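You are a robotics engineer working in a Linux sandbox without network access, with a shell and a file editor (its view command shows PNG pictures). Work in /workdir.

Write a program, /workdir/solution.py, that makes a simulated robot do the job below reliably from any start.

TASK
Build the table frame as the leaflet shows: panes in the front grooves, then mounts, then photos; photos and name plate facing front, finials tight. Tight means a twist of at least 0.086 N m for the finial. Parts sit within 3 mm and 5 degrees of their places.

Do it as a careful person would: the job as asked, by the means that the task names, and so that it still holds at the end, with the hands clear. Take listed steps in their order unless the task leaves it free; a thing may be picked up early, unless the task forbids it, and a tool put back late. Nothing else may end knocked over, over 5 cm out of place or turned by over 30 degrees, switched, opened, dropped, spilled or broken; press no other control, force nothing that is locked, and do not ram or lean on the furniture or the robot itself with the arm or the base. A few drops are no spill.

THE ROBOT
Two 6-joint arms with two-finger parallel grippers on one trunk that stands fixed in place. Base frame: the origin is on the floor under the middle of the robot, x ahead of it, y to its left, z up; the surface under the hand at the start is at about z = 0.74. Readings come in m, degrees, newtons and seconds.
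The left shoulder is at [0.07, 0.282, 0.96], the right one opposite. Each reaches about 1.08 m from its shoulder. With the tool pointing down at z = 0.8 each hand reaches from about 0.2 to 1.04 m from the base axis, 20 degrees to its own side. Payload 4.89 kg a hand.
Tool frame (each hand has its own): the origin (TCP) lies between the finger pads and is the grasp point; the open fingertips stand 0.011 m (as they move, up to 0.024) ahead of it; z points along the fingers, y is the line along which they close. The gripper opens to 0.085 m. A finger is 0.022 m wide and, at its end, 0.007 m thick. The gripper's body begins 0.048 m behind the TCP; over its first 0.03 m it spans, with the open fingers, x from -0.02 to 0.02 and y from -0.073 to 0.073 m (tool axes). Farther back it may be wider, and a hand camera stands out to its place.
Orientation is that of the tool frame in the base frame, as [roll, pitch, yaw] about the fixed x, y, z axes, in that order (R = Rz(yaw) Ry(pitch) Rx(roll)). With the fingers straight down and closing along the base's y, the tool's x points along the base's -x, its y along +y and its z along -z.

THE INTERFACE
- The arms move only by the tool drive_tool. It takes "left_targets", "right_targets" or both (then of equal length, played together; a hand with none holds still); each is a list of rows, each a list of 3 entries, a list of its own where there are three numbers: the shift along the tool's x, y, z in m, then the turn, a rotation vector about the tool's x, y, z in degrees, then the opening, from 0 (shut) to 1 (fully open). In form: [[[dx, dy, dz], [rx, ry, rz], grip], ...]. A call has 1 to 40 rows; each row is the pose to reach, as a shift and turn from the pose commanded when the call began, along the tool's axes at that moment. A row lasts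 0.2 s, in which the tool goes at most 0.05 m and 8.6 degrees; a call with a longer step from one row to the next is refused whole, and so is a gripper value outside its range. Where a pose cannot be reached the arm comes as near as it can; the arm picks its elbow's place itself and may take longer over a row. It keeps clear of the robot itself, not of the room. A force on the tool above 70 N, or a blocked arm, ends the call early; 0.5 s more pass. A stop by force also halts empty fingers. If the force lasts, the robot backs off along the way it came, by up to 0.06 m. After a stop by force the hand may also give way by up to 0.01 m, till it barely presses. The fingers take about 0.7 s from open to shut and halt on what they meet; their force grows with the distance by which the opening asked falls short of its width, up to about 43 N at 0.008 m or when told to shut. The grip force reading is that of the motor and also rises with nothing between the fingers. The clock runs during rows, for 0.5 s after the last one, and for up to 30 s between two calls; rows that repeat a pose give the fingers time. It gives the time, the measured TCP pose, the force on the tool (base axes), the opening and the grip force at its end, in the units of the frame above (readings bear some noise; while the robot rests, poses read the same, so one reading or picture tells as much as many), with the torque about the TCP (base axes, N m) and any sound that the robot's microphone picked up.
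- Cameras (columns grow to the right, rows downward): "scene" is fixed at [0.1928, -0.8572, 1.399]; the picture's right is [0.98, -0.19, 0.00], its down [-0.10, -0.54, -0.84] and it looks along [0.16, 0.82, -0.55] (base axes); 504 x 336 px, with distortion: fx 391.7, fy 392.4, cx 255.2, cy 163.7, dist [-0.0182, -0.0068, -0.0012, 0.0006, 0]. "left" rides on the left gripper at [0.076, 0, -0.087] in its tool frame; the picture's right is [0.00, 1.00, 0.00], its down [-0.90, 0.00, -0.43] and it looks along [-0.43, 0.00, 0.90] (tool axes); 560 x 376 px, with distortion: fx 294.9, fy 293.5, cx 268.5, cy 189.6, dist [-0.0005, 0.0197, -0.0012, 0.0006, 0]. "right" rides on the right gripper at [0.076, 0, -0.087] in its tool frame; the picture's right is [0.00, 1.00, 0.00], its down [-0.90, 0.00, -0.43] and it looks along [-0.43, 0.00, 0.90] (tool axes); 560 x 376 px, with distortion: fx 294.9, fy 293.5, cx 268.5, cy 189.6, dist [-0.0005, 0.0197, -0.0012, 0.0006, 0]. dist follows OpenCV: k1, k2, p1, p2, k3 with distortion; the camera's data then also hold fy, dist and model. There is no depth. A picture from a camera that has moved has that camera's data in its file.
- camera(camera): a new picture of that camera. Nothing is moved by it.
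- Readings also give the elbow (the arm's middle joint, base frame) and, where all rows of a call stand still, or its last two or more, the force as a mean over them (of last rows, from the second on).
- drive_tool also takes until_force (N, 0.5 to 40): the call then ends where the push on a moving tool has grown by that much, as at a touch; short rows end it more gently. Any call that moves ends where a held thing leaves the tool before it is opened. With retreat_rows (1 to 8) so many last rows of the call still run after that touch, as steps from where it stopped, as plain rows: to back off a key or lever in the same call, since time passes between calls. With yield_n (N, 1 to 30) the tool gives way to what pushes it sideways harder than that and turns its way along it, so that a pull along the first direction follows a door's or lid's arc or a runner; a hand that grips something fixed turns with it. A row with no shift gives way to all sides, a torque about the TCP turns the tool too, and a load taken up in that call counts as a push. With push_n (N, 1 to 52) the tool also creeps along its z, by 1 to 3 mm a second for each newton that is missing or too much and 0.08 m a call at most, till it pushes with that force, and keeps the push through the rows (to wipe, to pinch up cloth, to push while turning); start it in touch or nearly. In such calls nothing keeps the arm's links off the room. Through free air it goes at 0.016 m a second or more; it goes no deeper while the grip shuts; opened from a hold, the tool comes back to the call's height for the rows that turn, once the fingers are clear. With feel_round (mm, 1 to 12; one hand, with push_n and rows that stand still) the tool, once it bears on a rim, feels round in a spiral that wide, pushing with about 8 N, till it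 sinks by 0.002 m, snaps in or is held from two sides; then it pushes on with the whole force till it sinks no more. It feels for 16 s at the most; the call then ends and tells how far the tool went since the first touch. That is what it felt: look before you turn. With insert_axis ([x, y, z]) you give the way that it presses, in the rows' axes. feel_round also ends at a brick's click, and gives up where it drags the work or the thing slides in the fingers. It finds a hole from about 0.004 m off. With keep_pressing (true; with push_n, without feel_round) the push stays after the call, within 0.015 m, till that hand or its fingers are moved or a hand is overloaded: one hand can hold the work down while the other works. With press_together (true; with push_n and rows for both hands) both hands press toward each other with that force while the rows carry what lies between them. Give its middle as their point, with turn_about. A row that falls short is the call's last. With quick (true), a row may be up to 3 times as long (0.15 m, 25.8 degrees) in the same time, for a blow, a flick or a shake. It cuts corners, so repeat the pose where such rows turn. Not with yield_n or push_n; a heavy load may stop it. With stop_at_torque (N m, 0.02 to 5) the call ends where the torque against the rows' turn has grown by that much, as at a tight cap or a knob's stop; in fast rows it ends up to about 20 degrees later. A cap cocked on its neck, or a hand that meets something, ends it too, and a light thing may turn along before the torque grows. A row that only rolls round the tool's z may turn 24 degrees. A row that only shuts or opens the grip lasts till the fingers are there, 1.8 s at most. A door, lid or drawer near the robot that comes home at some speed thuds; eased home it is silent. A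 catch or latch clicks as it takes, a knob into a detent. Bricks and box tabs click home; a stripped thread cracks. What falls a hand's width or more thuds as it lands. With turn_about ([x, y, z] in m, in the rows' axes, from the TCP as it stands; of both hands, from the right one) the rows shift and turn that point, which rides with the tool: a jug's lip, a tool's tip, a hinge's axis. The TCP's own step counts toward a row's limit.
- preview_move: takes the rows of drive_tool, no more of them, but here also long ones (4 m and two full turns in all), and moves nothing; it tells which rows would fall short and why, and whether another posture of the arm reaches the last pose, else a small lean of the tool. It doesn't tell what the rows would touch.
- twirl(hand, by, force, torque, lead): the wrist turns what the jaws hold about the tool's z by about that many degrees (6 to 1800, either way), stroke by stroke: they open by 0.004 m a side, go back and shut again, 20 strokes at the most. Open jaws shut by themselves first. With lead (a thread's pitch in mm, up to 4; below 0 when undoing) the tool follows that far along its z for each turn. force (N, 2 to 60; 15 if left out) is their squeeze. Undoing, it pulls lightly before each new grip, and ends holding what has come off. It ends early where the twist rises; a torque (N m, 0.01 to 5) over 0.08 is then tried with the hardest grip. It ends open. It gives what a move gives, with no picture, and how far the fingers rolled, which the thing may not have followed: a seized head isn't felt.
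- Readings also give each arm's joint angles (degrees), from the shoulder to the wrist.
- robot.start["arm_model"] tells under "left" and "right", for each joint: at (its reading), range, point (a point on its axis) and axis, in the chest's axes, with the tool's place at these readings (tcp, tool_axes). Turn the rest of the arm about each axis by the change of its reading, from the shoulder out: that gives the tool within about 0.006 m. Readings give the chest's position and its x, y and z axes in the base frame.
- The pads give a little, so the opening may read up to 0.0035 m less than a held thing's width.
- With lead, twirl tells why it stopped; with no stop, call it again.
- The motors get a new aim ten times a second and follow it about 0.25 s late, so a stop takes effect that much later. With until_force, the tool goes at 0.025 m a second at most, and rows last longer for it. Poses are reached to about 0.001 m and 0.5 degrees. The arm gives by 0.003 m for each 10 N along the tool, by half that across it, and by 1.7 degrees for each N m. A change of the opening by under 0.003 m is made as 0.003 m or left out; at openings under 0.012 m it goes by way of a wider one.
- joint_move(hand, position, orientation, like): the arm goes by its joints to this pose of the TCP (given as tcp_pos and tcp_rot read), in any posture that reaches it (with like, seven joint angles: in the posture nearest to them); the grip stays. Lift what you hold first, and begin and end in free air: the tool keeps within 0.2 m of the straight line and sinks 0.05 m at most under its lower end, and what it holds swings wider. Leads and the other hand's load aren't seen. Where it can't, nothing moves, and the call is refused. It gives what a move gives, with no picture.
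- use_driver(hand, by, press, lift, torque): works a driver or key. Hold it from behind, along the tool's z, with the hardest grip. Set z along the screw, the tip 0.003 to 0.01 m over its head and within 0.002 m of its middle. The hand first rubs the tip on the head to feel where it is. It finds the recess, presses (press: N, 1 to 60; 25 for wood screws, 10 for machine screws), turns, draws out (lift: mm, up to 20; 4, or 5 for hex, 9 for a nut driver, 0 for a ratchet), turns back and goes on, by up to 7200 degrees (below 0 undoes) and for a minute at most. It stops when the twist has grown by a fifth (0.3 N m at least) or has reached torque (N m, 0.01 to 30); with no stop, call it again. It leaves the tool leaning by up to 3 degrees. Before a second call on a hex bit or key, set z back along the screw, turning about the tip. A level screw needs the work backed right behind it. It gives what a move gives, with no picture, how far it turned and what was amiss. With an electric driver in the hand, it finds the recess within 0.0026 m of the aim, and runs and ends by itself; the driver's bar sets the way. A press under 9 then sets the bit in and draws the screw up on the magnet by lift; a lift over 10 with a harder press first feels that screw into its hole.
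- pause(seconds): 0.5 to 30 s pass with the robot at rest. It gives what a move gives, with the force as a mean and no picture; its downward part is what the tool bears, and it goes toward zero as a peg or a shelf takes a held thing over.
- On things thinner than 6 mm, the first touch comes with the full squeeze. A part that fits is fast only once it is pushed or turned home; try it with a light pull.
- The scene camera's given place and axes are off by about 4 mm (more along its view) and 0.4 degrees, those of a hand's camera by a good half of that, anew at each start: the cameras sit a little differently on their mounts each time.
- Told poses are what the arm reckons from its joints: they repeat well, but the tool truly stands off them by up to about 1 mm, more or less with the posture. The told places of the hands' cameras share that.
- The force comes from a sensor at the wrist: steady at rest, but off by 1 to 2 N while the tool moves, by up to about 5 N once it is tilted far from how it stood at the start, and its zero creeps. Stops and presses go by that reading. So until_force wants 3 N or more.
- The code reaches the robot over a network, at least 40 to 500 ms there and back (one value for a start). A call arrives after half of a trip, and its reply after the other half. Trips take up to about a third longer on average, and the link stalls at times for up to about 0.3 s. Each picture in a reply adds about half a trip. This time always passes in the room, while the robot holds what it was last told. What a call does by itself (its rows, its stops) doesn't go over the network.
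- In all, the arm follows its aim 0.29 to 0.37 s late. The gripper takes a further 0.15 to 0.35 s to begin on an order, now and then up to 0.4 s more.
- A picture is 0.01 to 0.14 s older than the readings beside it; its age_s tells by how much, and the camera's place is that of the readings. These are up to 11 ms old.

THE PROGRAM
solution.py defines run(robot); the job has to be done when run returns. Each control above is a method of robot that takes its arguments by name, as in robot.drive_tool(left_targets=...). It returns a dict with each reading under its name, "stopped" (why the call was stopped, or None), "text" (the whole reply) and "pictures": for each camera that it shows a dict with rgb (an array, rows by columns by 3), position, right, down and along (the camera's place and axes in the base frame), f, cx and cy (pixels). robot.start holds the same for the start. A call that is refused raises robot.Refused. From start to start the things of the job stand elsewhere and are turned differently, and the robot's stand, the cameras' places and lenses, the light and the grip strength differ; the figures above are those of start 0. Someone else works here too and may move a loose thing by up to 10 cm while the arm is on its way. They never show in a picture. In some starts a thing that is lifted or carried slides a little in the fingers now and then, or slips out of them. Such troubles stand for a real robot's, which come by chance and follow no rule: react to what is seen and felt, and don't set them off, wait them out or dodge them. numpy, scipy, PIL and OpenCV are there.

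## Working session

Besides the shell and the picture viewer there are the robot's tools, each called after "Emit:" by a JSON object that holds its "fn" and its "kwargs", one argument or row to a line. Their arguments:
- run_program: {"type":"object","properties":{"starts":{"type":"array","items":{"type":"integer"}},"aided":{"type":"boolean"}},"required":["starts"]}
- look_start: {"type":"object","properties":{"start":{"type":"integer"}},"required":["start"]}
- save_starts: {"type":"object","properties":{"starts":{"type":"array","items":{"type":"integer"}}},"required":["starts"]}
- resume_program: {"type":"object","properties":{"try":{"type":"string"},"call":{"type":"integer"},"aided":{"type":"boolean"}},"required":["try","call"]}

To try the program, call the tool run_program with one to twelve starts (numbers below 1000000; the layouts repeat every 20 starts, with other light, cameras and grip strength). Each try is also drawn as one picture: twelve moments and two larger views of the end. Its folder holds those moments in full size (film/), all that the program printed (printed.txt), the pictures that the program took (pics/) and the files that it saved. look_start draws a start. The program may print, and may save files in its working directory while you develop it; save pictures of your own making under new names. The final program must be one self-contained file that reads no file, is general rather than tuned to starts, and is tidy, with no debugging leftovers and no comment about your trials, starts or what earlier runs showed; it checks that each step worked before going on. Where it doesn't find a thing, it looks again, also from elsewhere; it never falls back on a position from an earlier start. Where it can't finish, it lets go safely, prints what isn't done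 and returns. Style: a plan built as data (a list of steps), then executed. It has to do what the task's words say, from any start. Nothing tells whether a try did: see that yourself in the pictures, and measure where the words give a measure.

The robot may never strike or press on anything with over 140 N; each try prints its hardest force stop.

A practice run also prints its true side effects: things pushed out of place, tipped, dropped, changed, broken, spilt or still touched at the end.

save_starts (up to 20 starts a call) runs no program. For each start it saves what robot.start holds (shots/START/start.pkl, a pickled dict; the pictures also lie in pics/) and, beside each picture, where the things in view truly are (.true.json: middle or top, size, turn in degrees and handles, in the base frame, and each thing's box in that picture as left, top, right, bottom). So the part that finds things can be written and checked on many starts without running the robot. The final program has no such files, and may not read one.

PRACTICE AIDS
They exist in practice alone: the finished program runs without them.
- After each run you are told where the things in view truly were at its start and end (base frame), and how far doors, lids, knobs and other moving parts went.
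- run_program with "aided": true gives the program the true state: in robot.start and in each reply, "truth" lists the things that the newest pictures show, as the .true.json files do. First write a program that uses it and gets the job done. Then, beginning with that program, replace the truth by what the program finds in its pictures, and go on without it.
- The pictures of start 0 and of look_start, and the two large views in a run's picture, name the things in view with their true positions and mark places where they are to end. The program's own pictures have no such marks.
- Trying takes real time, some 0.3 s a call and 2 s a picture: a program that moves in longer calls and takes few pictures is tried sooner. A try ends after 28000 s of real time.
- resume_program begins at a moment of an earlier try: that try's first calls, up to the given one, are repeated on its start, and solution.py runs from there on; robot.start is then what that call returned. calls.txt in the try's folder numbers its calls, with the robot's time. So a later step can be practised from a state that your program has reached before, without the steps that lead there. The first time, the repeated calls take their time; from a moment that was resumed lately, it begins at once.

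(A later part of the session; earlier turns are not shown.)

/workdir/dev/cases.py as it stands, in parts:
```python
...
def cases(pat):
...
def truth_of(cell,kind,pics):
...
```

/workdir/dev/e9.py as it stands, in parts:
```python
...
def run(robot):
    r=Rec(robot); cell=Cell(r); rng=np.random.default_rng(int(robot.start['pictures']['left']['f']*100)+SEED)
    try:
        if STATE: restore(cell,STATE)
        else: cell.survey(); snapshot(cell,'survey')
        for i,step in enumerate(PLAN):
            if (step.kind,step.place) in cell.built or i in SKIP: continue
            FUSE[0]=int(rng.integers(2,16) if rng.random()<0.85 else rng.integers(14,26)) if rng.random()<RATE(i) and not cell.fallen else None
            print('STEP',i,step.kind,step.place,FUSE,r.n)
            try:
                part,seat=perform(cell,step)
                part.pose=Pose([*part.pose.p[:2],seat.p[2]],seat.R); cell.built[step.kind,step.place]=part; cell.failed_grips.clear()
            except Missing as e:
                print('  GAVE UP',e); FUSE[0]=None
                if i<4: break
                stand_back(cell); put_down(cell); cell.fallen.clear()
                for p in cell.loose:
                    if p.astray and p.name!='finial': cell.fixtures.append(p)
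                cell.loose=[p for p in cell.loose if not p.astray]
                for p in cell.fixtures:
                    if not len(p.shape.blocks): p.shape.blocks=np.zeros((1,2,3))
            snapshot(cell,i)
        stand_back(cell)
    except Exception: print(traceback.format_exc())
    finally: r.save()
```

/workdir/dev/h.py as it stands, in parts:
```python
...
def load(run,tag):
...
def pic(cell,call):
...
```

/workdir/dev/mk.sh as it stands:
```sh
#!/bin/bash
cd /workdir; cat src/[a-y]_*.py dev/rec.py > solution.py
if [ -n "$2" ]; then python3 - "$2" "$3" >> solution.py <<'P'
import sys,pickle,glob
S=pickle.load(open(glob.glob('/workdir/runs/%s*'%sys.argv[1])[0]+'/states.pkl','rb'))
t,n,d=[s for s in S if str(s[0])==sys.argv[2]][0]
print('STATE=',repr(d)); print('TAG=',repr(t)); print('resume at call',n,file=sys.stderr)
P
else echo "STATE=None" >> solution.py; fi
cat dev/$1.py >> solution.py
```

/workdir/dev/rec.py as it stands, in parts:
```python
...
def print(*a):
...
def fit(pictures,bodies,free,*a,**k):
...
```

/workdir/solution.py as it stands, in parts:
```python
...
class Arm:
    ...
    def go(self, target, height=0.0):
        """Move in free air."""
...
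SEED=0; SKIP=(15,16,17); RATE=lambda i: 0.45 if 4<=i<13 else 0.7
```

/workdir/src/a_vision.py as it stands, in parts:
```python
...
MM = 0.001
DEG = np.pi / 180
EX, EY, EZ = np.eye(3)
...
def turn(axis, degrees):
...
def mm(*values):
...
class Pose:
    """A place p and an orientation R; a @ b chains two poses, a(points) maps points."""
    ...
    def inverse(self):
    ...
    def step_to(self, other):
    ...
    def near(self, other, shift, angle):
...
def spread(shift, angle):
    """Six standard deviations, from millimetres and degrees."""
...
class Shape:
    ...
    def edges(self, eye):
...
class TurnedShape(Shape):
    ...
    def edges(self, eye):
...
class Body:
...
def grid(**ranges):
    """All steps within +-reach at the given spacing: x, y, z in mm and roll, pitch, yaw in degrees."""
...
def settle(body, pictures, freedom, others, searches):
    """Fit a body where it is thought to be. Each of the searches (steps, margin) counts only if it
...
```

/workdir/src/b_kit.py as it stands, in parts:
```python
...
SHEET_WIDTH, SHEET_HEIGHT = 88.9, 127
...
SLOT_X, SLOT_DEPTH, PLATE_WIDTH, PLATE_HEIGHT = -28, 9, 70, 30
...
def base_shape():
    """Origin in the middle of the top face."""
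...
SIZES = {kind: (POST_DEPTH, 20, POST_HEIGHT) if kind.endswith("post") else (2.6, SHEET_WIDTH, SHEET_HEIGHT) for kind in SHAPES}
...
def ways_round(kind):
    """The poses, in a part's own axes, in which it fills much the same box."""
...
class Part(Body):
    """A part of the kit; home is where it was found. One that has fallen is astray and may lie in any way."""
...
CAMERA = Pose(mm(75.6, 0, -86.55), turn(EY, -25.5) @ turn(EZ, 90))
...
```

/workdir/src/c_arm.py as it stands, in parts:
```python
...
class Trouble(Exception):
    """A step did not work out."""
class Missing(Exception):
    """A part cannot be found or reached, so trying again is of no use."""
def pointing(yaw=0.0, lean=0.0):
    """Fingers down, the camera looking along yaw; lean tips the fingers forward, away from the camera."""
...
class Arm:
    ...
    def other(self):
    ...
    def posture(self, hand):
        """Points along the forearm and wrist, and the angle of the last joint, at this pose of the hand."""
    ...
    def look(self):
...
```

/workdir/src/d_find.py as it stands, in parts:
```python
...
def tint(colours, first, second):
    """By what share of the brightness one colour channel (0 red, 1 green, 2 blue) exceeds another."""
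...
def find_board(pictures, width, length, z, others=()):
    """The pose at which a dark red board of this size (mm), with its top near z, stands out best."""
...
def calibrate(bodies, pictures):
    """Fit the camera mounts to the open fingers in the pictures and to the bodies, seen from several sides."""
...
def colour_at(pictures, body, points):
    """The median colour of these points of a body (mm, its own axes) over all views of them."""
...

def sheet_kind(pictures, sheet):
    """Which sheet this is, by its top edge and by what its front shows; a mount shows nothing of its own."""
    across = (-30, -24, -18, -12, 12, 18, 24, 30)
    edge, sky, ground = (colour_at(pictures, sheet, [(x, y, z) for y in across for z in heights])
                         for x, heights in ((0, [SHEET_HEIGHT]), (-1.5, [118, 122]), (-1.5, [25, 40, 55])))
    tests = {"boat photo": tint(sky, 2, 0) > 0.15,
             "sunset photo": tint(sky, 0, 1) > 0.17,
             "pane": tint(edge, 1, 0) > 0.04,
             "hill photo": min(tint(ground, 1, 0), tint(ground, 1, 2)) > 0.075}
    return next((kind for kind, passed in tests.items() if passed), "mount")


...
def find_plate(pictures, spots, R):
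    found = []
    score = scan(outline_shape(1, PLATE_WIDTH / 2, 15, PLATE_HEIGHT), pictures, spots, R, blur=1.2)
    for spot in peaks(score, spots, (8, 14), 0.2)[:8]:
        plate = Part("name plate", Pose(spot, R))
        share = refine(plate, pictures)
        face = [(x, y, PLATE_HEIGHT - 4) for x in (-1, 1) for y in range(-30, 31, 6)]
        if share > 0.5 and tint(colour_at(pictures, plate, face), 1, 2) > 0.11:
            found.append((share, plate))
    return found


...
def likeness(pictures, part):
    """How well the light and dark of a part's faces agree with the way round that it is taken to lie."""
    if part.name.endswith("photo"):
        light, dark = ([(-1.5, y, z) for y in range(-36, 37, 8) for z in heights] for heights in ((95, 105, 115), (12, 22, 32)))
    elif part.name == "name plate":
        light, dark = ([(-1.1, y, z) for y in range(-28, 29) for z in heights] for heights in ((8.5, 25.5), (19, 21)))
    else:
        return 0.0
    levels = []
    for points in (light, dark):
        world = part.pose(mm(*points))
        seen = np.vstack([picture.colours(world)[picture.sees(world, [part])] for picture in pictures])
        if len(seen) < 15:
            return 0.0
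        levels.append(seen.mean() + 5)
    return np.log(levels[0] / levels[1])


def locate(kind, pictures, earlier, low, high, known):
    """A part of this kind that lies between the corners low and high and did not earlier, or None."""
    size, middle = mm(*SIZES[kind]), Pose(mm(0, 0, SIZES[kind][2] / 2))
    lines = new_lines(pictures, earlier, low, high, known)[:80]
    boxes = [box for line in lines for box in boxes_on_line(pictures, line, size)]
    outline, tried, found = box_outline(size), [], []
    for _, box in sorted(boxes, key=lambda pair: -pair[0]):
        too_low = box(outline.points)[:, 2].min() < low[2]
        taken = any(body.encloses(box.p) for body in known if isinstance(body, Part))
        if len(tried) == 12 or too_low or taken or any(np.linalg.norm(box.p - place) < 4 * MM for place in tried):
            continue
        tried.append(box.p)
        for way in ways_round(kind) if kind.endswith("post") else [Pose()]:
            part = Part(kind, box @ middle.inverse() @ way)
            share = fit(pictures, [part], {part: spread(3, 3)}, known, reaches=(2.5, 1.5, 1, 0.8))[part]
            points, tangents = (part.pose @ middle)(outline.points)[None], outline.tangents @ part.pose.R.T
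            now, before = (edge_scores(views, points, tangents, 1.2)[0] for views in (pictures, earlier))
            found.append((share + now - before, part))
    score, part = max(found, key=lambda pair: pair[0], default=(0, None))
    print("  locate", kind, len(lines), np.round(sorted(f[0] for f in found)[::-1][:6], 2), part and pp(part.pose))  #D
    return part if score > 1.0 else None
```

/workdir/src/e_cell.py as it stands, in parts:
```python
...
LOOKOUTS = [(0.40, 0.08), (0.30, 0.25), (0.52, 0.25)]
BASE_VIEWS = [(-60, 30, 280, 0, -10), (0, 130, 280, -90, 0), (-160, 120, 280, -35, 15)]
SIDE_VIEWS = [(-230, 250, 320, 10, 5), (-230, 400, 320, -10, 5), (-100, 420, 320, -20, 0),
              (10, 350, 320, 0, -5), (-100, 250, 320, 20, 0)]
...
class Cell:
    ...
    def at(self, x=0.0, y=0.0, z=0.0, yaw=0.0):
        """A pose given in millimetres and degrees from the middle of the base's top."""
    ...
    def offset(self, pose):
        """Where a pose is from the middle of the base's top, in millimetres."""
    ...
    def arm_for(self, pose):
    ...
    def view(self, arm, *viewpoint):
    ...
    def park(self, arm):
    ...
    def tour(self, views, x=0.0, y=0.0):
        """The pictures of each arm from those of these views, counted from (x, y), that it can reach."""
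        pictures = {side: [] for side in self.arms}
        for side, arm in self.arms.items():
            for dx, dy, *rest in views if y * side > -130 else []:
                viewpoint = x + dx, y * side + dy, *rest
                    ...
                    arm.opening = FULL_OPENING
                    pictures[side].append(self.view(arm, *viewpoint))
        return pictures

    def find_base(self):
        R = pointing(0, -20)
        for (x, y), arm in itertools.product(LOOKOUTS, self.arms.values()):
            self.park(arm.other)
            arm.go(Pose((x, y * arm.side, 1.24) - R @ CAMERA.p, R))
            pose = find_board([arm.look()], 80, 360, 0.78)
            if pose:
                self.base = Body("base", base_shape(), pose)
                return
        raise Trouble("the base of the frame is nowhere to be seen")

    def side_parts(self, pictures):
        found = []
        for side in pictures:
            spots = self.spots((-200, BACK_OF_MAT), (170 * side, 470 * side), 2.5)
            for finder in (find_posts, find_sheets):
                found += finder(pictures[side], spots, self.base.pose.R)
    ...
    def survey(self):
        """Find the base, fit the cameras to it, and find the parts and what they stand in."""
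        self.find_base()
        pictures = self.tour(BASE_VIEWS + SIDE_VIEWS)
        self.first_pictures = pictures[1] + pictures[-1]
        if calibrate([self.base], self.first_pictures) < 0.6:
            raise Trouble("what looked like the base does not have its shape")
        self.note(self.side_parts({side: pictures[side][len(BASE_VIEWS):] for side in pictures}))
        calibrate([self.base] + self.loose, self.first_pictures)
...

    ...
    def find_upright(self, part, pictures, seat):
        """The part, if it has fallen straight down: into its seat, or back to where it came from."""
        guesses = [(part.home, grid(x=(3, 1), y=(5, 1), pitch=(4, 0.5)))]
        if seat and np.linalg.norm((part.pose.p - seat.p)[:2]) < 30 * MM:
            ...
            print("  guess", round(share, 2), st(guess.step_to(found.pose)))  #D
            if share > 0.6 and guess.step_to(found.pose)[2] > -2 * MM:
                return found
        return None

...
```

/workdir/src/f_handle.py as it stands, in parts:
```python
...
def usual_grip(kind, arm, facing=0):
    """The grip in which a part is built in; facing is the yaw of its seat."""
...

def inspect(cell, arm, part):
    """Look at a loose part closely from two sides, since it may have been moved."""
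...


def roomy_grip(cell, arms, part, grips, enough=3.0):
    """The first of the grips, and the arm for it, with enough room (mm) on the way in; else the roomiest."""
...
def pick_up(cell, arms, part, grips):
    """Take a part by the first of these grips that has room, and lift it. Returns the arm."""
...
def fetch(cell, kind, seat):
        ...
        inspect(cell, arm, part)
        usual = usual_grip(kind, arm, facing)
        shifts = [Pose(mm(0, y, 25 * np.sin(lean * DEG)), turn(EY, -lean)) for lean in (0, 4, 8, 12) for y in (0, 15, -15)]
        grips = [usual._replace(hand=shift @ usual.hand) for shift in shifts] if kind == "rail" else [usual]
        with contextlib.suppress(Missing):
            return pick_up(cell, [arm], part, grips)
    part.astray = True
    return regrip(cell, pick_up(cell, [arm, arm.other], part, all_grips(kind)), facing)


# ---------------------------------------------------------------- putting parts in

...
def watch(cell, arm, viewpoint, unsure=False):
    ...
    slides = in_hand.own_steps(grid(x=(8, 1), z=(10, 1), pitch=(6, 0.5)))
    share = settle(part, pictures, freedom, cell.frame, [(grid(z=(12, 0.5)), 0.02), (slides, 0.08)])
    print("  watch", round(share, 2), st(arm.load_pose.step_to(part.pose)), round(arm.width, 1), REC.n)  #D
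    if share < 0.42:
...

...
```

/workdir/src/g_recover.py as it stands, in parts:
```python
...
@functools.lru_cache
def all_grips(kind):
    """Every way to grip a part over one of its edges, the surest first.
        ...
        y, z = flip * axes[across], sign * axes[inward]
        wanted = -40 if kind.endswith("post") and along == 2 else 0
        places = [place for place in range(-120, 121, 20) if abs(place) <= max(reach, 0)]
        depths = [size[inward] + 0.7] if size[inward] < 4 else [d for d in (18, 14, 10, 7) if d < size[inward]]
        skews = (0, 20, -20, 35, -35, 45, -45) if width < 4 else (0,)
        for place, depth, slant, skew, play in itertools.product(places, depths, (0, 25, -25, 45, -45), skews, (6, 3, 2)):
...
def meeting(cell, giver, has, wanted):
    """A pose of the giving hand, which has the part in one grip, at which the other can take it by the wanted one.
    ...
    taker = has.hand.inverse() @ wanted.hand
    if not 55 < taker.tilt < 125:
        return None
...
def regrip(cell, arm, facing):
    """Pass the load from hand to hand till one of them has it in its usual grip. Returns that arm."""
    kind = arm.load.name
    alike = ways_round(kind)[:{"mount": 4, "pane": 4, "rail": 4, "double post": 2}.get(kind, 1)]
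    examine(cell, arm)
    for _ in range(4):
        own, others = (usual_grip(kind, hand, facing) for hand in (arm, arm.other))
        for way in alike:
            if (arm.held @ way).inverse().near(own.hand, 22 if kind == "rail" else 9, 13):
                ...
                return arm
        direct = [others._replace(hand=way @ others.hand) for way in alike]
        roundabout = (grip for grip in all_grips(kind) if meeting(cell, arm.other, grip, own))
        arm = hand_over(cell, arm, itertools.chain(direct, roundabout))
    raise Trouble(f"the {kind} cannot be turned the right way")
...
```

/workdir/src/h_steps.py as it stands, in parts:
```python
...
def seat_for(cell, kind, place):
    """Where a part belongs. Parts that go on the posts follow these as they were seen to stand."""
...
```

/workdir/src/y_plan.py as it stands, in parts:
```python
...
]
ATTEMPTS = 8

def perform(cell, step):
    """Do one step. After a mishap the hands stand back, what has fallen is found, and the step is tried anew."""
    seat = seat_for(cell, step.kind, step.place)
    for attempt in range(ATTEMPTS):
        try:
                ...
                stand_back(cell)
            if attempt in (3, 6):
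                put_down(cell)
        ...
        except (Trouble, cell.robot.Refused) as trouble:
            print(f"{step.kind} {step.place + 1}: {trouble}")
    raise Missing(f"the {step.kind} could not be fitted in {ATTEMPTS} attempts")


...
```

```bash
cd /workdir; cat dev/replay.py dev/slips.py; ls runs/014_start16 | head -20; ls runs/014_start16/pics | head -5; du -sh runs; df -h /workdir | tail -1; ls v | head -50
```

```text
import sys; sys.path.insert(0,'/workdir/dev')
import pickle,glob,os,time,json
for _f in sorted(glob.glob('/workdir/src/[a-y]_*.py')):
    exec(compile(open(_f).read(),_f,'exec'))
np.set_printoptions(precision=2, suppress=True, linewidth=170)
def st(s): return np.concatenate([s[:3]*1000,s[3:]/DEG])
def pp(P): return np.concatenate([P.p*1000,rotvec(P.R)/DEG])
class _C: pass
def loadlog(folder):
    """returns log, list of pictures (with .arm, .call, .tool, .truth), cell"""
    folder=glob.glob('/workdir/runs/%s'%folder)[0]
    log=pickle.load(open(folder+'/log.pkl','rb'))
    files=[f for f in sorted(glob.glob(folder+'/pics/*.png'),key=lambda f:int(os.path.basename(f).split('_')[0])) if not os.path.basename(f).startswith('000')]
    files=files[len(files)-sum(l[0]=='camera' for l in log):]
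    cell=_C(); cell.readings=log[0][2]; cell.robot=_C(); cell.arms={1:Arm(cell,'left'),-1:Arm(cell,'right')}
    pics=[]; k=0
    for i,(name,kw,o) in enumerate(log):
        if name=='camera':
            h=kw['camera']; f=files[k]; k+=1; assert h in f,(h,f)
            if h=='scene': continue
            data=dict(o['pictures'][h]); data['rgb']=cv2.imread(f)[:,:,::-1]
            cell.robot.camera=lambda camera: {**cell.readings,'pictures':{h:data}}
            arm=cell.arms[1 if h=='left' else -1]
            p=arm.look(); p.arm=arm; p.call=i; p.tool=arm.tool; p.other_tool=arm.other.tool; p.truth=o.get('truth'); p.file=f; pics.append(p)
        elif 'left_tcp_pos' in o: cell.readings=o
    return log,pics,cell
def draw(p,bodies,z=2,others=(),crop=None):
    im=cv2.resize(p.rgb[:,:,::-1].astype(np.uint8),None,fx=z,fy=z,interpolation=cv2.INTER_CUBIC)
    for b in bodies:
        pts,n=p.edge_samples(b,[*bodies,*others])
        if not len(pts): continue
        uv=p.project(b.pose(pts)); off,s_=p.nearest_edges(uv,n,0.8)
        for (u,v),o,s in zip((uv+.5)*z-.5,off,s_):
            cv2.circle(im,(int(round(u*8)),int(round(v*8))),8,(0,255,0) if abs(o)<0.9 and s>0.5 else (0,0,255),-1,cv2.LINE_AA,3)
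    if crop is not None: im=im[int(crop[1]*z):int(crop[3]*z),int(crop[0]*z):int(crop[2]*z)]
    return im
def around(p,point,bodies=(),r=40,z=5,others=()):
    u,v=np.rint(p.project(np.array(point))).astype(int); u=np.clip(u,r,p.size[0]-r); v=np.clip(v,r,p.size[1]-r)
    return draw(p,list(bodies),z,others,(u-r,v-r,u+r,v+r))
def sheet(ims,out='a',cols=2):
    ims=list(ims)
    while len(ims)%cols: ims.append(ims[0]*0)
    cv2.imwrite('/workdir/v/%s.png'%out,np.vstack([np.hstack(ims[i:i+cols]) for i in range(0,len(ims),cols)]))
def dimfit(make,d0,items,others=()):
    d0=np.array(d0,float); A=np.eye(len(d0))*0.01; b=np.zeros(len(d0)); s0=make(d0)
    Js=[(make(d0+1e-6*e).points-s0.points)/1e-6 for e in np.eye(len(d0))]
    for p,pose in items:
        W=pose(s0.points); seen=p.sees(W,[Body('',s0,pose),*others])
        uv=p.project(W); al=p.project(pose(s0.points+MM*s0.tangents))-uv; seen&=np.linalg.norm(al,axis=1)>.15
        if not seen.any(): continue
        n=unit(al[seen])[:,::-1]*(1,-1); off,s=p.nearest_edges(uv[seen],n,1.5)
        J=np.array([((p.project(pose(s0.points+0.01*j))-uv)[seen]*n).sum(1)/0.01 for j in Js]).T
        w=s/(1+(off/0.8)**2)**2; A+=J.T@(J*w[:,None]); b+=J.T@(w*off)
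    return d0+np.linalg.solve(A,b)
import pickle,glob,sys,numpy as np
np.set_printoptions(precision=1,suppress=True,linewidth=200)
for f in sorted(glob.glob('/workdir/runs/%s*/log.pkl'%(sys.argv[1] if len(sys.argv)>1 else ''))):
    log=pickle.load(open(f,'rb'))
    if f<'/workdir/runs/007': continue
    for i,(name,kw,o) in enumerate(log):
        if 'left the tool' in (o.get('stopped') or '') or 'left the tool' in o.get('text',''):
            h='left' if '(left hand)' in o['text'] else 'right'
            # find the grip
            j=i
            while j>0:
                n,k,oo=log[j]
                if n=='drive_tool' and h+'_targets' in k and k[h+'_targets'][0][2]>0: break
                j-=1
            g=[l for l in log[j+1:i+1] if l[0]=='drive_tool' and h+'_targets' in l[1]]
            if not g: continue
            p0=np.array(g[0][2][h+'_tcp_pos']); p1=np.array(o[h+'_tcp_pos'])
            print(f.split('/')[-2],i,h,'w',g[0][2][h+'_gripper_width'],'from',p0*1000,'moved',(p1-p0)*1000,'dt',round(o['clock']-g[0][2]['clock'],1),'calls',len(g),o['stopped'][:20], 'thud' in o['text'])
calls.txt
dbg.txt
film
film.png
fits.pkl
log.pkl
pics
printed.txt
solution.py
states.pkl
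000_left.json
000_left.png
000_right.json
000_right.png
000_scene.json
1.4G	runs
/dev/vda        252G  2.9G   79G   4% /
a.png
a0.png
a1.png
b.png
c.png
scene0.png
scene1.png
scene2.png
scene3.png
scene4.png
```

```bash
cd /workdir; cat > dev/t30.py <<'E'
exec(open('/workdir/dev/cases.py').read().split("if __name__")[0])
def face_colour(pictures, part):
    x, y, z = SIZES[part.name]
    return colour_at(pictures, part, [(i * x, j * y, k * z) for i in (-0.5, 0.5) for j in np.linspace(-0.4, 0.4, 9) for k in (0.4, 0.6, 0.85)])
for run,tag,kind,calls in cases('014*'):
    if not kind.endswith(('post','plate','rail')): continue
    cell=load(run,tag)
    if not cell.fallen: continue
    P=[pic(cell,c) for c in calls]; part=cell.fallen[0]
    out=[]
    for b in [Part(kind,part.home)]+[b for b in cell.loose if b.name in('rail','name plate','end post')][:3]:
        c=face_colour(P,b); out.append((b.name[:4],round(float(tint(c,0,1)),2),round(float(tint(c,1,2)),2)))
    T=truth_of(cell,kind,P)
    print(run[4:],tag,kind,'at home' if any(np.linalg.norm(t-Part(kind,part.home).middle)<0.008 for t in T) else 'away',out,flush=True)
E
python3 dev/t30.py 2>&1 | tail -40
```

```text
start16 seek67 double post away [('doub', -0.02, 0.05), ('end ', 0.03, 0.07), ('end ', 0.12, 0.09), ('rail', 0.05, 0.05)]
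start16 seek150 end post away [('end ', 0.0, 0.06), ('end ', 0.0, 0.0), ('rail', 0.08, 0.07), ('name', 0.09, 0.17)]
start16 seek248 end post away [('end ', 0.06, 0.08), ('rail', 0.04, 0.05), ('name', 0.11, 0.21)]
start16 seek673 name plate away [('name', -0.0, 0.06)]
start16 seek738 name plate away [('name', 0.04, 0.08)]
start17 seek67 double post away [('doub', -0.0, 0.03), ('end ', 0.03, 0.04), ('end ', 0.14, 0.07), ('rail', 0.07, 0.06)]
start17 seek159 end post at home [('end ', 0.12, 0.06), ('end ', 0.0, 0.0), ('rail', 0.07, 0.05), ('name', 0.1, 0.13)]
start17 seek236 end post away [('end ', 0.02, 0.07), ('rail', 0.09, 0.07), ('name', 0.13, 0.2)]
start18 seek67 double post away [('doub', -0.02, 0.04), ('end ', 0.02, 0.05), ('end ', 0.08, 0.08), ('rail', 0.04, 0.05)]
start18 seek101 double post away [('doub', -0.02, 0.04), ('end ', 0.0, 0.0), ('end ', 0.12, 0.09), ('rail', 0.05, 0.05)]
start18 seek183 end post away [('end ', -0.01, 0.04), ('end ', 0.0, 0.0), ('rail', 0.06, 0.05), ('name', 0.07, 0.15)]
start18 seek207 end post away [('end ', -0.02, 0.04), ('end ', 0.0, 0.0), ('rail', 0.05, 0.04), ('name', 0.07, 0.15)]
start18 seek237 end post away [('end ', 0.0, 0.0), ('end ', 0.06, 0.08), ('rail', 0.06, 0.04), ('name', 0.0, 0.0)]
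start18 seek260 end post away [('end ', 0.0, 0.0), ('end ', 0.04, 0.07), ('rail', 0.07, 0.07), ('name', 0.03, 0.13)]
start18 seek361 end post away [('end ', -0.0, 0.08), ('rail', 0.03, 0.05), ('name', 0.1, 0.21)]
start19 seek67 double post away [('doub', 0.0, 0.08), ('end ', 0.03, 0.07), ('end ', 0.12, 0.1), ('rail', 0.07, 0.08)]
start19 seek162 end post away [('end ', 0.13, 0.09), ('end ', 0.0, 0.0), ('rail', 0.09, 0.07), ('name', 0.09, 0.16)]
start19 seek255 end post away [('end ', -0.01, 0.1), ('rail', 0.09, 0.08), ('name', 0.09, 0.19)]
start2 seek67 double post away [('doub', -0.02, 0.04), ('end ', 0.01, 0.05), ('end ', 0.11, 0.08), ('rail', 0.06, 0.06)]
start2 seek103 double post away [('doub', -0.02, 0.05), ('end ', 0.06, 0.07), ('end ', 0.01, 0.05), ('rail', 0.06, 0.06)]
start2 seek187 end post at home [('end ', 0.08, 0.07), ('end ', 0.0, 0.0), ('rail', 0.06, 0.06), ('name', 0.06, 0.14)]
start2 seek263 end post at home [('end ', 0.09, 0.08), ('rail', 0.05, 0.06), ('name', 0.07, 0.14)]
start2 seek311 end post away [('end ', 0.01, 0.07), ('rail', 0.06, 0.06), ('name', 0.12, 0.21)]
```

```bash
cd /workdir; cp -r src dev/src_v2; python3 - <<'E'
import re
def sub(f,a,b):
    s=open('src/'+f).read(); assert s.count(a)==1,(f,a,s.count(a)); open('src/'+f,'w').write(s.replace(a,b))
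# plate colour
sub('d_find.py','''def sheet_kind(pictures, sheet):''','''def lacks_brass(pictures, part):
    """Whether this is meant to be the plate but has the wrong colour; its empty holder shows much the same edges."""
    face = [(x, y, z) for x in (-1, 1) for y in range(-30, 31, 6) for z in (12, 26)]
    return part.name == "name plate" and tint(colour_at(pictures, part, face), 1, 2) < 0.11


def sheet_kind(pictures, sheet):''')
sub('d_find.py','''        face = [(x, y, PLATE_HEIGHT - 4) for x in (-1, 1) for y in range(-30, 31, 6)]
        if share > 0.5 and tint(colour_at(pictures, plate, face), 1, 2) > 0.11:
''','''        if share > 0.5 and not lacks_brass(pictures, plate):
''')
sub('d_find.py','''    """How well the light and dark of a part's faces agree with the way round that it is taken to lie."""''','''    """How well the pictures agree with the way round that a part is taken to lie: by its print, else by its edges."""''')
sub('d_find.py','''    else:
        return 0.0
    levels = []''','''    else:
        return fit(pictures, [part], {part: spread(0.7, 0.5)}, reaches=(1.2, 0.8))[part]
    levels = []''')
sub('d_find.py','''            found.append((share + now - before, part))''','''            found += [] if lacks_brass(pictures, part) else [(share + now - before, part)]''')
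sub('d_find.py','return part if score > 1.0 else None','return part if score > 0.95 else None')
sub('e_cell.py','grid(x=(3, 1), y=(5, 1), pitch=(4, 0.5))','grid(x=(3, 1), y=(8, 1), pitch=(4, 0.5))')
sub('e_cell.py','if share > 0.6 and guess.step_to(found.pose)[2] > -2 * MM:','if share > 0.6 and guess.step_to(found.pose)[2] > -2 * MM and not lacks_brass(pictures, found):')
# survey retry
sub('e_cell.py','''                    pictures[side].append(self.view(arm, *viewpoint))
''','''                    with contextlib.suppress(Trouble):
                        pictures[side].append(self.view(arm, *viewpoint))
''')
sub('e_cell.py','''    def find_base(self):
        R = pointing(0, -20)
        for (x, y), arm in itertools.product(LOOKOUTS, self.arms.values()):
            self.park(arm.other)
            arm.go(Pose((x, y * arm.side, 1.24) - R @ CAMERA.p, R))
            pose = find_board([arm.look()], 80, 360, 0.78)
            if pose:
                self.base = Body("base", base_shape(), pose)
                return
        raise Trouble("the base of the frame is nowhere to be seen")
''','''    def find_base(self):
        """Look from one place after another, till what is seen has the base's shape from all round."""
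        R = pointing(0, -20)
        for (x, y), arm in itertools.product(LOOKOUTS, self.arms.values()):
            arm.mount.pose, arm.other.mount.pose = Pose(), Pose()
            self.park(arm.other)
            arm.go(Pose((x, y * arm.side, 1.24) - R @ CAMERA.p, R))
            pose = find_board([arm.look()], 80, 360, 0.78)
            if pose:
                self.base = Body("base", base_shape(), pose)
                pictures = self.tour(BASE_VIEWS + SIDE_VIEWS)
                self.first_pictures = pictures[1] + pictures[-1]
                if all(pictures.values()) and calibrate([self.base], self.first_pictures) > 0.6:
                    return pictures
        raise Missing("the base of the frame is nowhere to be seen")
''')
sub('e_cell.py','''        self.find_base()
        pictures = self.tour(BASE_VIEWS + SIDE_VIEWS)
        self.first_pictures = pictures[1] + pictures[-1]
        if calibrate([self.base], self.first_pictures) < 0.6:
            raise Trouble("what looked like the base does not have its shape")
''','''        pictures = self.find_base()
''')
# fetch
sub('f_handle.py','''def inspect(cell, arm, part):''','''def alike(kind):
    """The ways round in which a part is the same."""
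    return ways_round(kind)[:{"mount": 4, "pane": 4, "rail": 4, "double post": 2}.get(kind, 1)]


def usual_grips(kind, arm, facing):
    """The usual grip, and those near it that will do as well."""
    usual, shifts = usual_grip(kind, arm, facing), [Pose()]
    if kind == "rail":
        shifts = [Pose(mm(0, y, 25 * np.sin(lean * DEG)), turn(EY, -lean)) for lean in (0, 4, 8, 12) for y in (0, 15, -15)]
    return [usual._replace(hand=way @ shift @ usual.hand) for shift in shifts for way in alike(kind)]


def inspect(cell, arm, part):''')
sub('f_handle.py','''        usual = usual_grip(kind, arm, facing)
        shifts = [Pose(mm(0, y, 25 * np.sin(lean * DEG)), turn(EY, -lean)) for lean in (0, 4, 8, 12) for y in (0, 15, -15)]
        grips = [usual._replace(hand=shift @ usual.hand) for shift in shifts] if kind == "rail" else [usual]
        with contextlib.suppress(Missing):
            return pick_up(cell, [arm], part, grips)
    part.astray = True
''','''        with contextlib.suppress(Missing):
            return pick_up(cell, [arm], part, usual_grips(kind, arm, facing, [Pose()]))
    part.astray = True
    for hand in (arm, arm.other):
        with contextlib.suppress(Missing):
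            return regrip(cell, pick_up(cell, [hand], part, usual_grips(kind, hand, facing, alike(kind))), facing)
''')
sub('f_handle.py','def usual_grips(kind, arm, facing):\n    """The usual grip, and those near it that will do as well."""','def usual_grips(kind, arm, facing, ways):\n    """The usual grip for each of these ways round, and those near it that will do as well."""')
sub('f_handle.py','for shift in shifts for way in alike(kind)]','for shift in shifts for way in ways]')
sub('f_handle.py','''    share = settle(part, pictures, freedom, cell.frame, [(grid(z=(12, 0.5)), 0.02), (slides, 0.08)])
''','''    lengthways = [(grid(y=(110, 1)), 0.03)] if part.name == "rail" else []
    share = settle(part, pictures, freedom, cell.frame, [(grid(z=(12, 0.5)), 0.02), (slides, 0.08), *lengthways])
''')
# recover
sub('g_recover.py','''        wanted = -40 if kind.endswith("post") and along == 2 else 0
''','''        wanted = -0.3 * size[along] if size[along] > SHEET_HEIGHT else 0
''')
sub('g_recover.py','55 < taker.tilt < 125','55 < taker.tilt < 133')
sub('g_recover.py','''    alike = ways_round(kind)[:{"mount": 4, "pane": 4, "rail": 4, "double post": 2}.get(kind, 1)]
''','')
sub('g_recover.py','for _ in range(4):\n        own, others','for _ in range(5):\n        own, others')
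sub('g_recover.py','for way in alike:','for way in alike(kind):')
sub('g_recover.py','''        direct = [others._replace(hand=way @ others.hand) for way in alike]
''','''        direct = usual_grips(kind, arm.other, facing, alike(kind))
''')
sub('g_recover.py','''        own, others = (usual_grip(kind, hand, facing) for hand in (arm, arm.other))
''','''        own = usual_grip(kind, arm, facing)
''')
sub('g_recover.py','itertools.chain(direct, roundabout))','itertools.chain(direct, roundabout, all_grips(kind)))')
# plan
sub('y_plan.py','ATTEMPTS = 8','ATTEMPTS = 12')
sub('y_plan.py','''    seat = seat_for(cell, step.kind, step.place)
    for attempt''','''    seat, tries_with_load = seat_for(cell, step.kind, step.place), 0
    for attempt''')
sub('y_plan.py','if attempt in (3, 6):','if tries_with_load >= 3:')
sub('y_plan.py','''            print(f"{step.kind} {step.place + 1}: {trouble}")
''','''            print(f"{step.kind} {step.place + 1}: {trouble}")
            tries_with_load = tries_with_load + 1 if any(arm.load for arm in cell.arms.values()) else 0
''')
E
cat > dev/t26.py <<'E'
exec(open('/workdir/dev/h.py').read())
# offline check of grips / hand-over logic
cell=load('013_start3','3')
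def test(kind,pose,remove=()):
    old=cell.loose; part=Part(kind,pose); cell.loose=[p for p in old if p.name not in remove]+[part]
    t=time.time(); g=all_grips(kind); print('==',kind,len(g),cell.offset(pose),'%.1f'%(time.time()-t))
    try:
        arm=cell.arm_for(pose); got=None
        for h in (arm,arm.other):
            try: got=roomy_grip(cell,[h],part,usual_grips(kind,h,0,alike(kind))); break
            except Missing: pass
        arm,grip=got or roomy_grip(cell,[arm,arm.other],part,g); print('   t %.1f'%(time.time()-t))
        for _ in range(5):
            own=usual_grip(kind,arm,0)
            if any((grip.hand.inverse()@w).inverse().near(own.hand,22 if kind=='rail' else 9,13) for w in alike(kind)): print('    usual'); break
            direct=usual_grips(kind,arm.other,0,alike(kind))
            rb=(g_ for g_ in all_grips(kind) if meeting(cell,arm.other,g_,own))
            for g2 in itertools.chain(direct,rb,all_grips(kind)):
                h=meeting(cell,arm,grip,g2)
                if h: break
            else: print('    NO MEETING'); break
            print('    pass',g2.hand.p*1000,'z',g2.hand.R[:,2],'y',g2.hand.R[:,1],g2[1:],'tilt',round((grip.hand.inverse()@g2.hand).tilt),'twists',round(arm.posture(h).twist),round(arm.other.posture(h@grip.hand.inverse()@g2.hand).twist),'%.1f'%(time.time()-t)); arm,grip=arm.other,g2
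    except Missing as e: print(e,'%.1f'%(time.time()-t))
    cell.loose=old
if __name__=='__main__':
    for yaw in (5,70):
      for s in (90,-90):
        test('name plate',cell.at(-110,0,-29,yaw)@Pose(R=turn(EY,s)),['name plate','rail','finial'])
    test('rail',cell.at(-110,0,-17,5)@Pose(R=turn(EY,90)),['rail'])
    test('rail',cell.at(-110,0,-17,5)@Pose(R=turn(EY,-90)),['rail'])
    test('rail',cell.at(-110,10,-30,8),['rail'])
    test('rail',cell.at(-110,-10,-18,8)@Pose(R=turn(EY,180)),['rail'])
    test('end post',cell.at(-100,60,-20,80)@Pose(R=turn(EX,90)),['rail'])
    test('end post',cell.at(-100,160,-10,80),['rail'])
    test('hill photo',cell.at(-110,-372,-10.5)@Pose(R=turn(EY,90)),['hill photo'])
E
python3 dev/t26.py
```

```text
== name plate 7140 [-110.   -0.  -29.] 0.4
  room 2.7 right [-22.62  20.    15.    69.28  69.28  69.28] (42, np.float64(30.0)) [-0.  0. -1.]
   t 1.0
    pass [ -5.65 -26.56  -5.07] z [0.34 0.4  0.85] y [ 0.94 -0.14 -0.31] (20, np.float64(2.0)) tilt 70 twists 141 30 2.5
    pass [-6.24  0.   31.45] z [ 0.37  0.   -0.93] y [0. 1. 0.] (85, 70) tilt 131 twists 64 -122 2.5
    usual
== name plate 7140 [-110.   -0.  -29.] 0.0
  room 1.9 right [ 22.62   0.    15.    69.28 -69.28 -69.28] (36, np.float64(30.0)) [-0.  0. -1.]
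   t 0.5
    pass [-6.24  0.   31.45] z [ 0.37  0.   -0.93] y [0. 1. 0.] (85, 70) tilt 112 twists -6 -60 0.5
    usual
== name plate 7140 [-110.   -0.  -29.] 0.0
  room 2.7 right [-22.62  20.    15.    69.28  69.28  69.28] (42, np.float64(30.0)) [-0.  0. -1.]
   t 0.6
    pass [ -5.65 -26.56  -5.07] z [0.34 0.4  0.85] y [ 0.94 -0.14 -0.31] (20, np.float64(2.0)) tilt 70 twists 141 30 2.1
    pass [-6.24  0.   31.45] z [ 0.37  0.   -0.93] y [0. 1. 0.] (85, 70) tilt 131 twists 64 -122 2.1
    usual
== name plate 7140 [-110.   -0.  -29.] 0.0
  room 2.7 right [ 22.62   0.    15.    69.28 -69.28 -69.28] (42, np.float64(30.0)) [-0.  0. -1.]
   t 0.6
    pass [-6.24  0.   31.45] z [ 0.37  0.   -0.93] y [0. 1. 0.] (85, 70) tilt 112 twists -6 -60 0.6
    usual
== rail 5160 [-110.   -0.  -17.] 0.2
  room 3.0 right [ -20.14 -100.      6.     69.28   69.28   69.28] (24, np.float64(12.0)) [-0.  0. -1.]
   t 0.3
    pass [ 0.    0.   26.63] z [ 0.  0. -1.] y [1. 0. 0.] (36, 26) tilt 90 twists -10 33 0.3
    usual
== rail 5160 [-110.   -0.  -17.] 0.0
  room 3.0 right [  20.14 -100.      6.     69.28  -69.28  -69.28] (24, np.float64(12.0)) [-0.  0. -1.]
   t 0.0
    pass [ 0.    0.   26.63] z [ 0.  0. -1.] y [1. 0. 0.] (36, 26) tilt 90 twists -13 -153 0.0
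    usual
== rail 5160 [-110.   10.  -30.] 0.0
  room 3.0 left [  0.     0.    26.63 127.28 127.28   0.  ] (36, 26) [-0.  0. -1.]
   t 0.0
    usual
== rail 5160 [-110.  -10.  -18.] 0.0
  room 3.0 right [  0.    -0.   -14.63  -0.     0.    90.  ] (36, 26) [-0.  0. -1.]
   t 0.0
    usual
== end post 2880 [-100.   60.  -20.] 0.1
  room 3.0 left [  0.    20.85  24.    69.28  69.28 -69.28] (34, np.float64(22.4)) [-0.  0. -1.]
   t 0.3
    pass [  0.   0. 120.] z [ 0.  0. -1.] y [-1.  0.  0.] (38, 22.4) tilt 90 twists -65 84 0.3
    usual
== end post 2880 [-100.  160.  -10.] 0.0
  room 3.0 left [  0.     0.   120.   127.28 127.28   0.  ] (38, 22.4) [-0.  0. -1.]
   t 0.0
    usual
== hill photo 13440 [-110.  -372.   -10.5] 0.6
  room 3.0 right [ -14.18  -51.63   23.5  -100.84  -41.77 -100.84] (26, np.float64(2.6)) [ 0.    0.71 -0.71]
   t 1.0
    pass [  0.     0.   128.01] z [ 0.  0. -1.] y [1. 0. 0.] (20, 2.6) tilt 90 twists -93 -21 1.0
    usual
```

```bash
cd /workdir; python3 - <<'E'
def sub(f,a,b):
    s=open('src/'+f).read(); assert s.count(a)==1,(f,a,s.count(a)); open('src/'+f,'w').write(s.replace(a,b))
sub('g_recover.py','wanted = -0.3 * size[along] if','wanted = -min(0.3 * size[along], 60) if')
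sub('g_recover.py','def all_grips(kind):','def all_grips(kind, scooping=False):')
sub('g_recover.py','if width < 4 else (0,)','if scooping and width < 4 else (0,)')
sub('f_handle.py','part, all_grips(kind)), facing)','part, all_grips(kind, scooping=True)), facing)')
E
sed -i 's/g=all_grips(kind);/g=all_grips(kind,True);/' dev/t26.py; python3 dev/t26.py | head -34
```

```text
== name plate 7140 [-110.   -0.  -29.] 0.4
  room 2.7 right [-22.62  20.    15.    69.28  69.28  69.28] (42, np.float64(30.0)) [-0.  0. -1.]
   t 1.0
    pass [  0.  -31.3  -2.3] z [0.   0.71 0.71] y [1. 0. 0.] (14, np.float64(2.0)) tilt 90 twists 126 28 2.0
    pass [-6.24  0.   31.45] z [ 0.37  0.   -0.93] y [0. 1. 0.] (85, 70) tilt 131 twists 92 -159 2.0
    usual
== name plate 7140 [-110.   -0.  -29.] 0.0
  room 1.9 right [ 22.62   0.    15.    69.28 -69.28 -69.28] (36, np.float64(30.0)) [-0.  0. -1.]
   t 0.5
    pass [-6.24  0.   31.45] z [ 0.37  0.   -0.93] y [0. 1. 0.] (85, 70) tilt 112 twists -6 -60 0.6
    usual
== name plate 7140 [-110.   -0.  -29.] 0.0
  room 2.7 right [-22.62  20.    15.    69.28  69.28  69.28] (42, np.float64(30.0)) [-0.  0. -1.]
   t 0.6
    pass [  0.  -31.3  -2.3] z [0.   0.71 0.71] y [1. 0. 0.] (14, np.float64(2.0)) tilt 90 twists 126 28 1.5
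    pass [-6.24  0.   31.45] z [ 0.37  0.   -0.93] y [0. 1. 0.] (85, 70) tilt 131 twists 92 -159 1.5
    usual
== name plate 7140 [-110.   -0.  -29.] 0.0
  room 2.7 right [ 22.62   0.    15.    69.28 -69.28 -69.28] (42, np.float64(30.0)) [-0.  0. -1.]
   t 0.6
    pass [-6.24  0.   31.45] z [ 0.37  0.   -0.93] y [0. 1. 0.] (85, 70) tilt 112 twists -6 -60 0.6
    usual
== rail 5160 [-110.   -0.  -17.] 0.3
  room 3.0 right [-20.14 -60.     6.    69.28  69.28  69.28] (24, np.float64(12.0)) [-0.  0. -1.]
   t 0.3
    pass [ 0.    0.   26.63] z [ 0.  0. -1.] y [1. 0. 0.] (36, 26) tilt 90 twists -11 31 0.6
    usual
== rail 5160 [-110.   -0.  -17.] 0.0
  room 3.0 right [ 20.14 -60.     6.    69.28 -69.28 -69.28] (24, np.float64(12.0)) [-0.  0. -1.]
   t 0.0
    pass [ 0.    0.   26.63] z [ 0.  0. -1.] y [1. 0. 0.] (36, 26) tilt 90 twists -13 -152 0.0
    usual
== rail 5160 [-110.   10.  -30.] 0.0
  room 3.0 left [  0.     0.    26.63 127.28 127.28   0.  ] (36, 26) [-0.  0. -1.]
```

```bash
cd /workdir; python3 - <<'E'
s=open('dev/e9.py').read()
s=s.replace("int(robot.start['pictures']['left']['f']*100)+SEED","int(np.asarray(robot.start['pictures']['left']['rgb'],np.int64).sum())+SEED")
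s=s.replace("int(rng.integers(2,16) if rng.random()<0.85 else rng.integers(14,26))","int(rng.integers(2,9) if rng.random()<0.7 else rng.integers(8,20))")
open('dev/e9.py','w').write(s)
E
dev/mk.sh e9; echo "SEED=1; SKIP=(); RATE=lambda i: {13:0.9,14:0.6,15:0.4,16:0.4,17:0.4,18:0.9}.get(i,0)" >> solution.py; python3 -m py_compile solution.py
```

```text
(no output)
```

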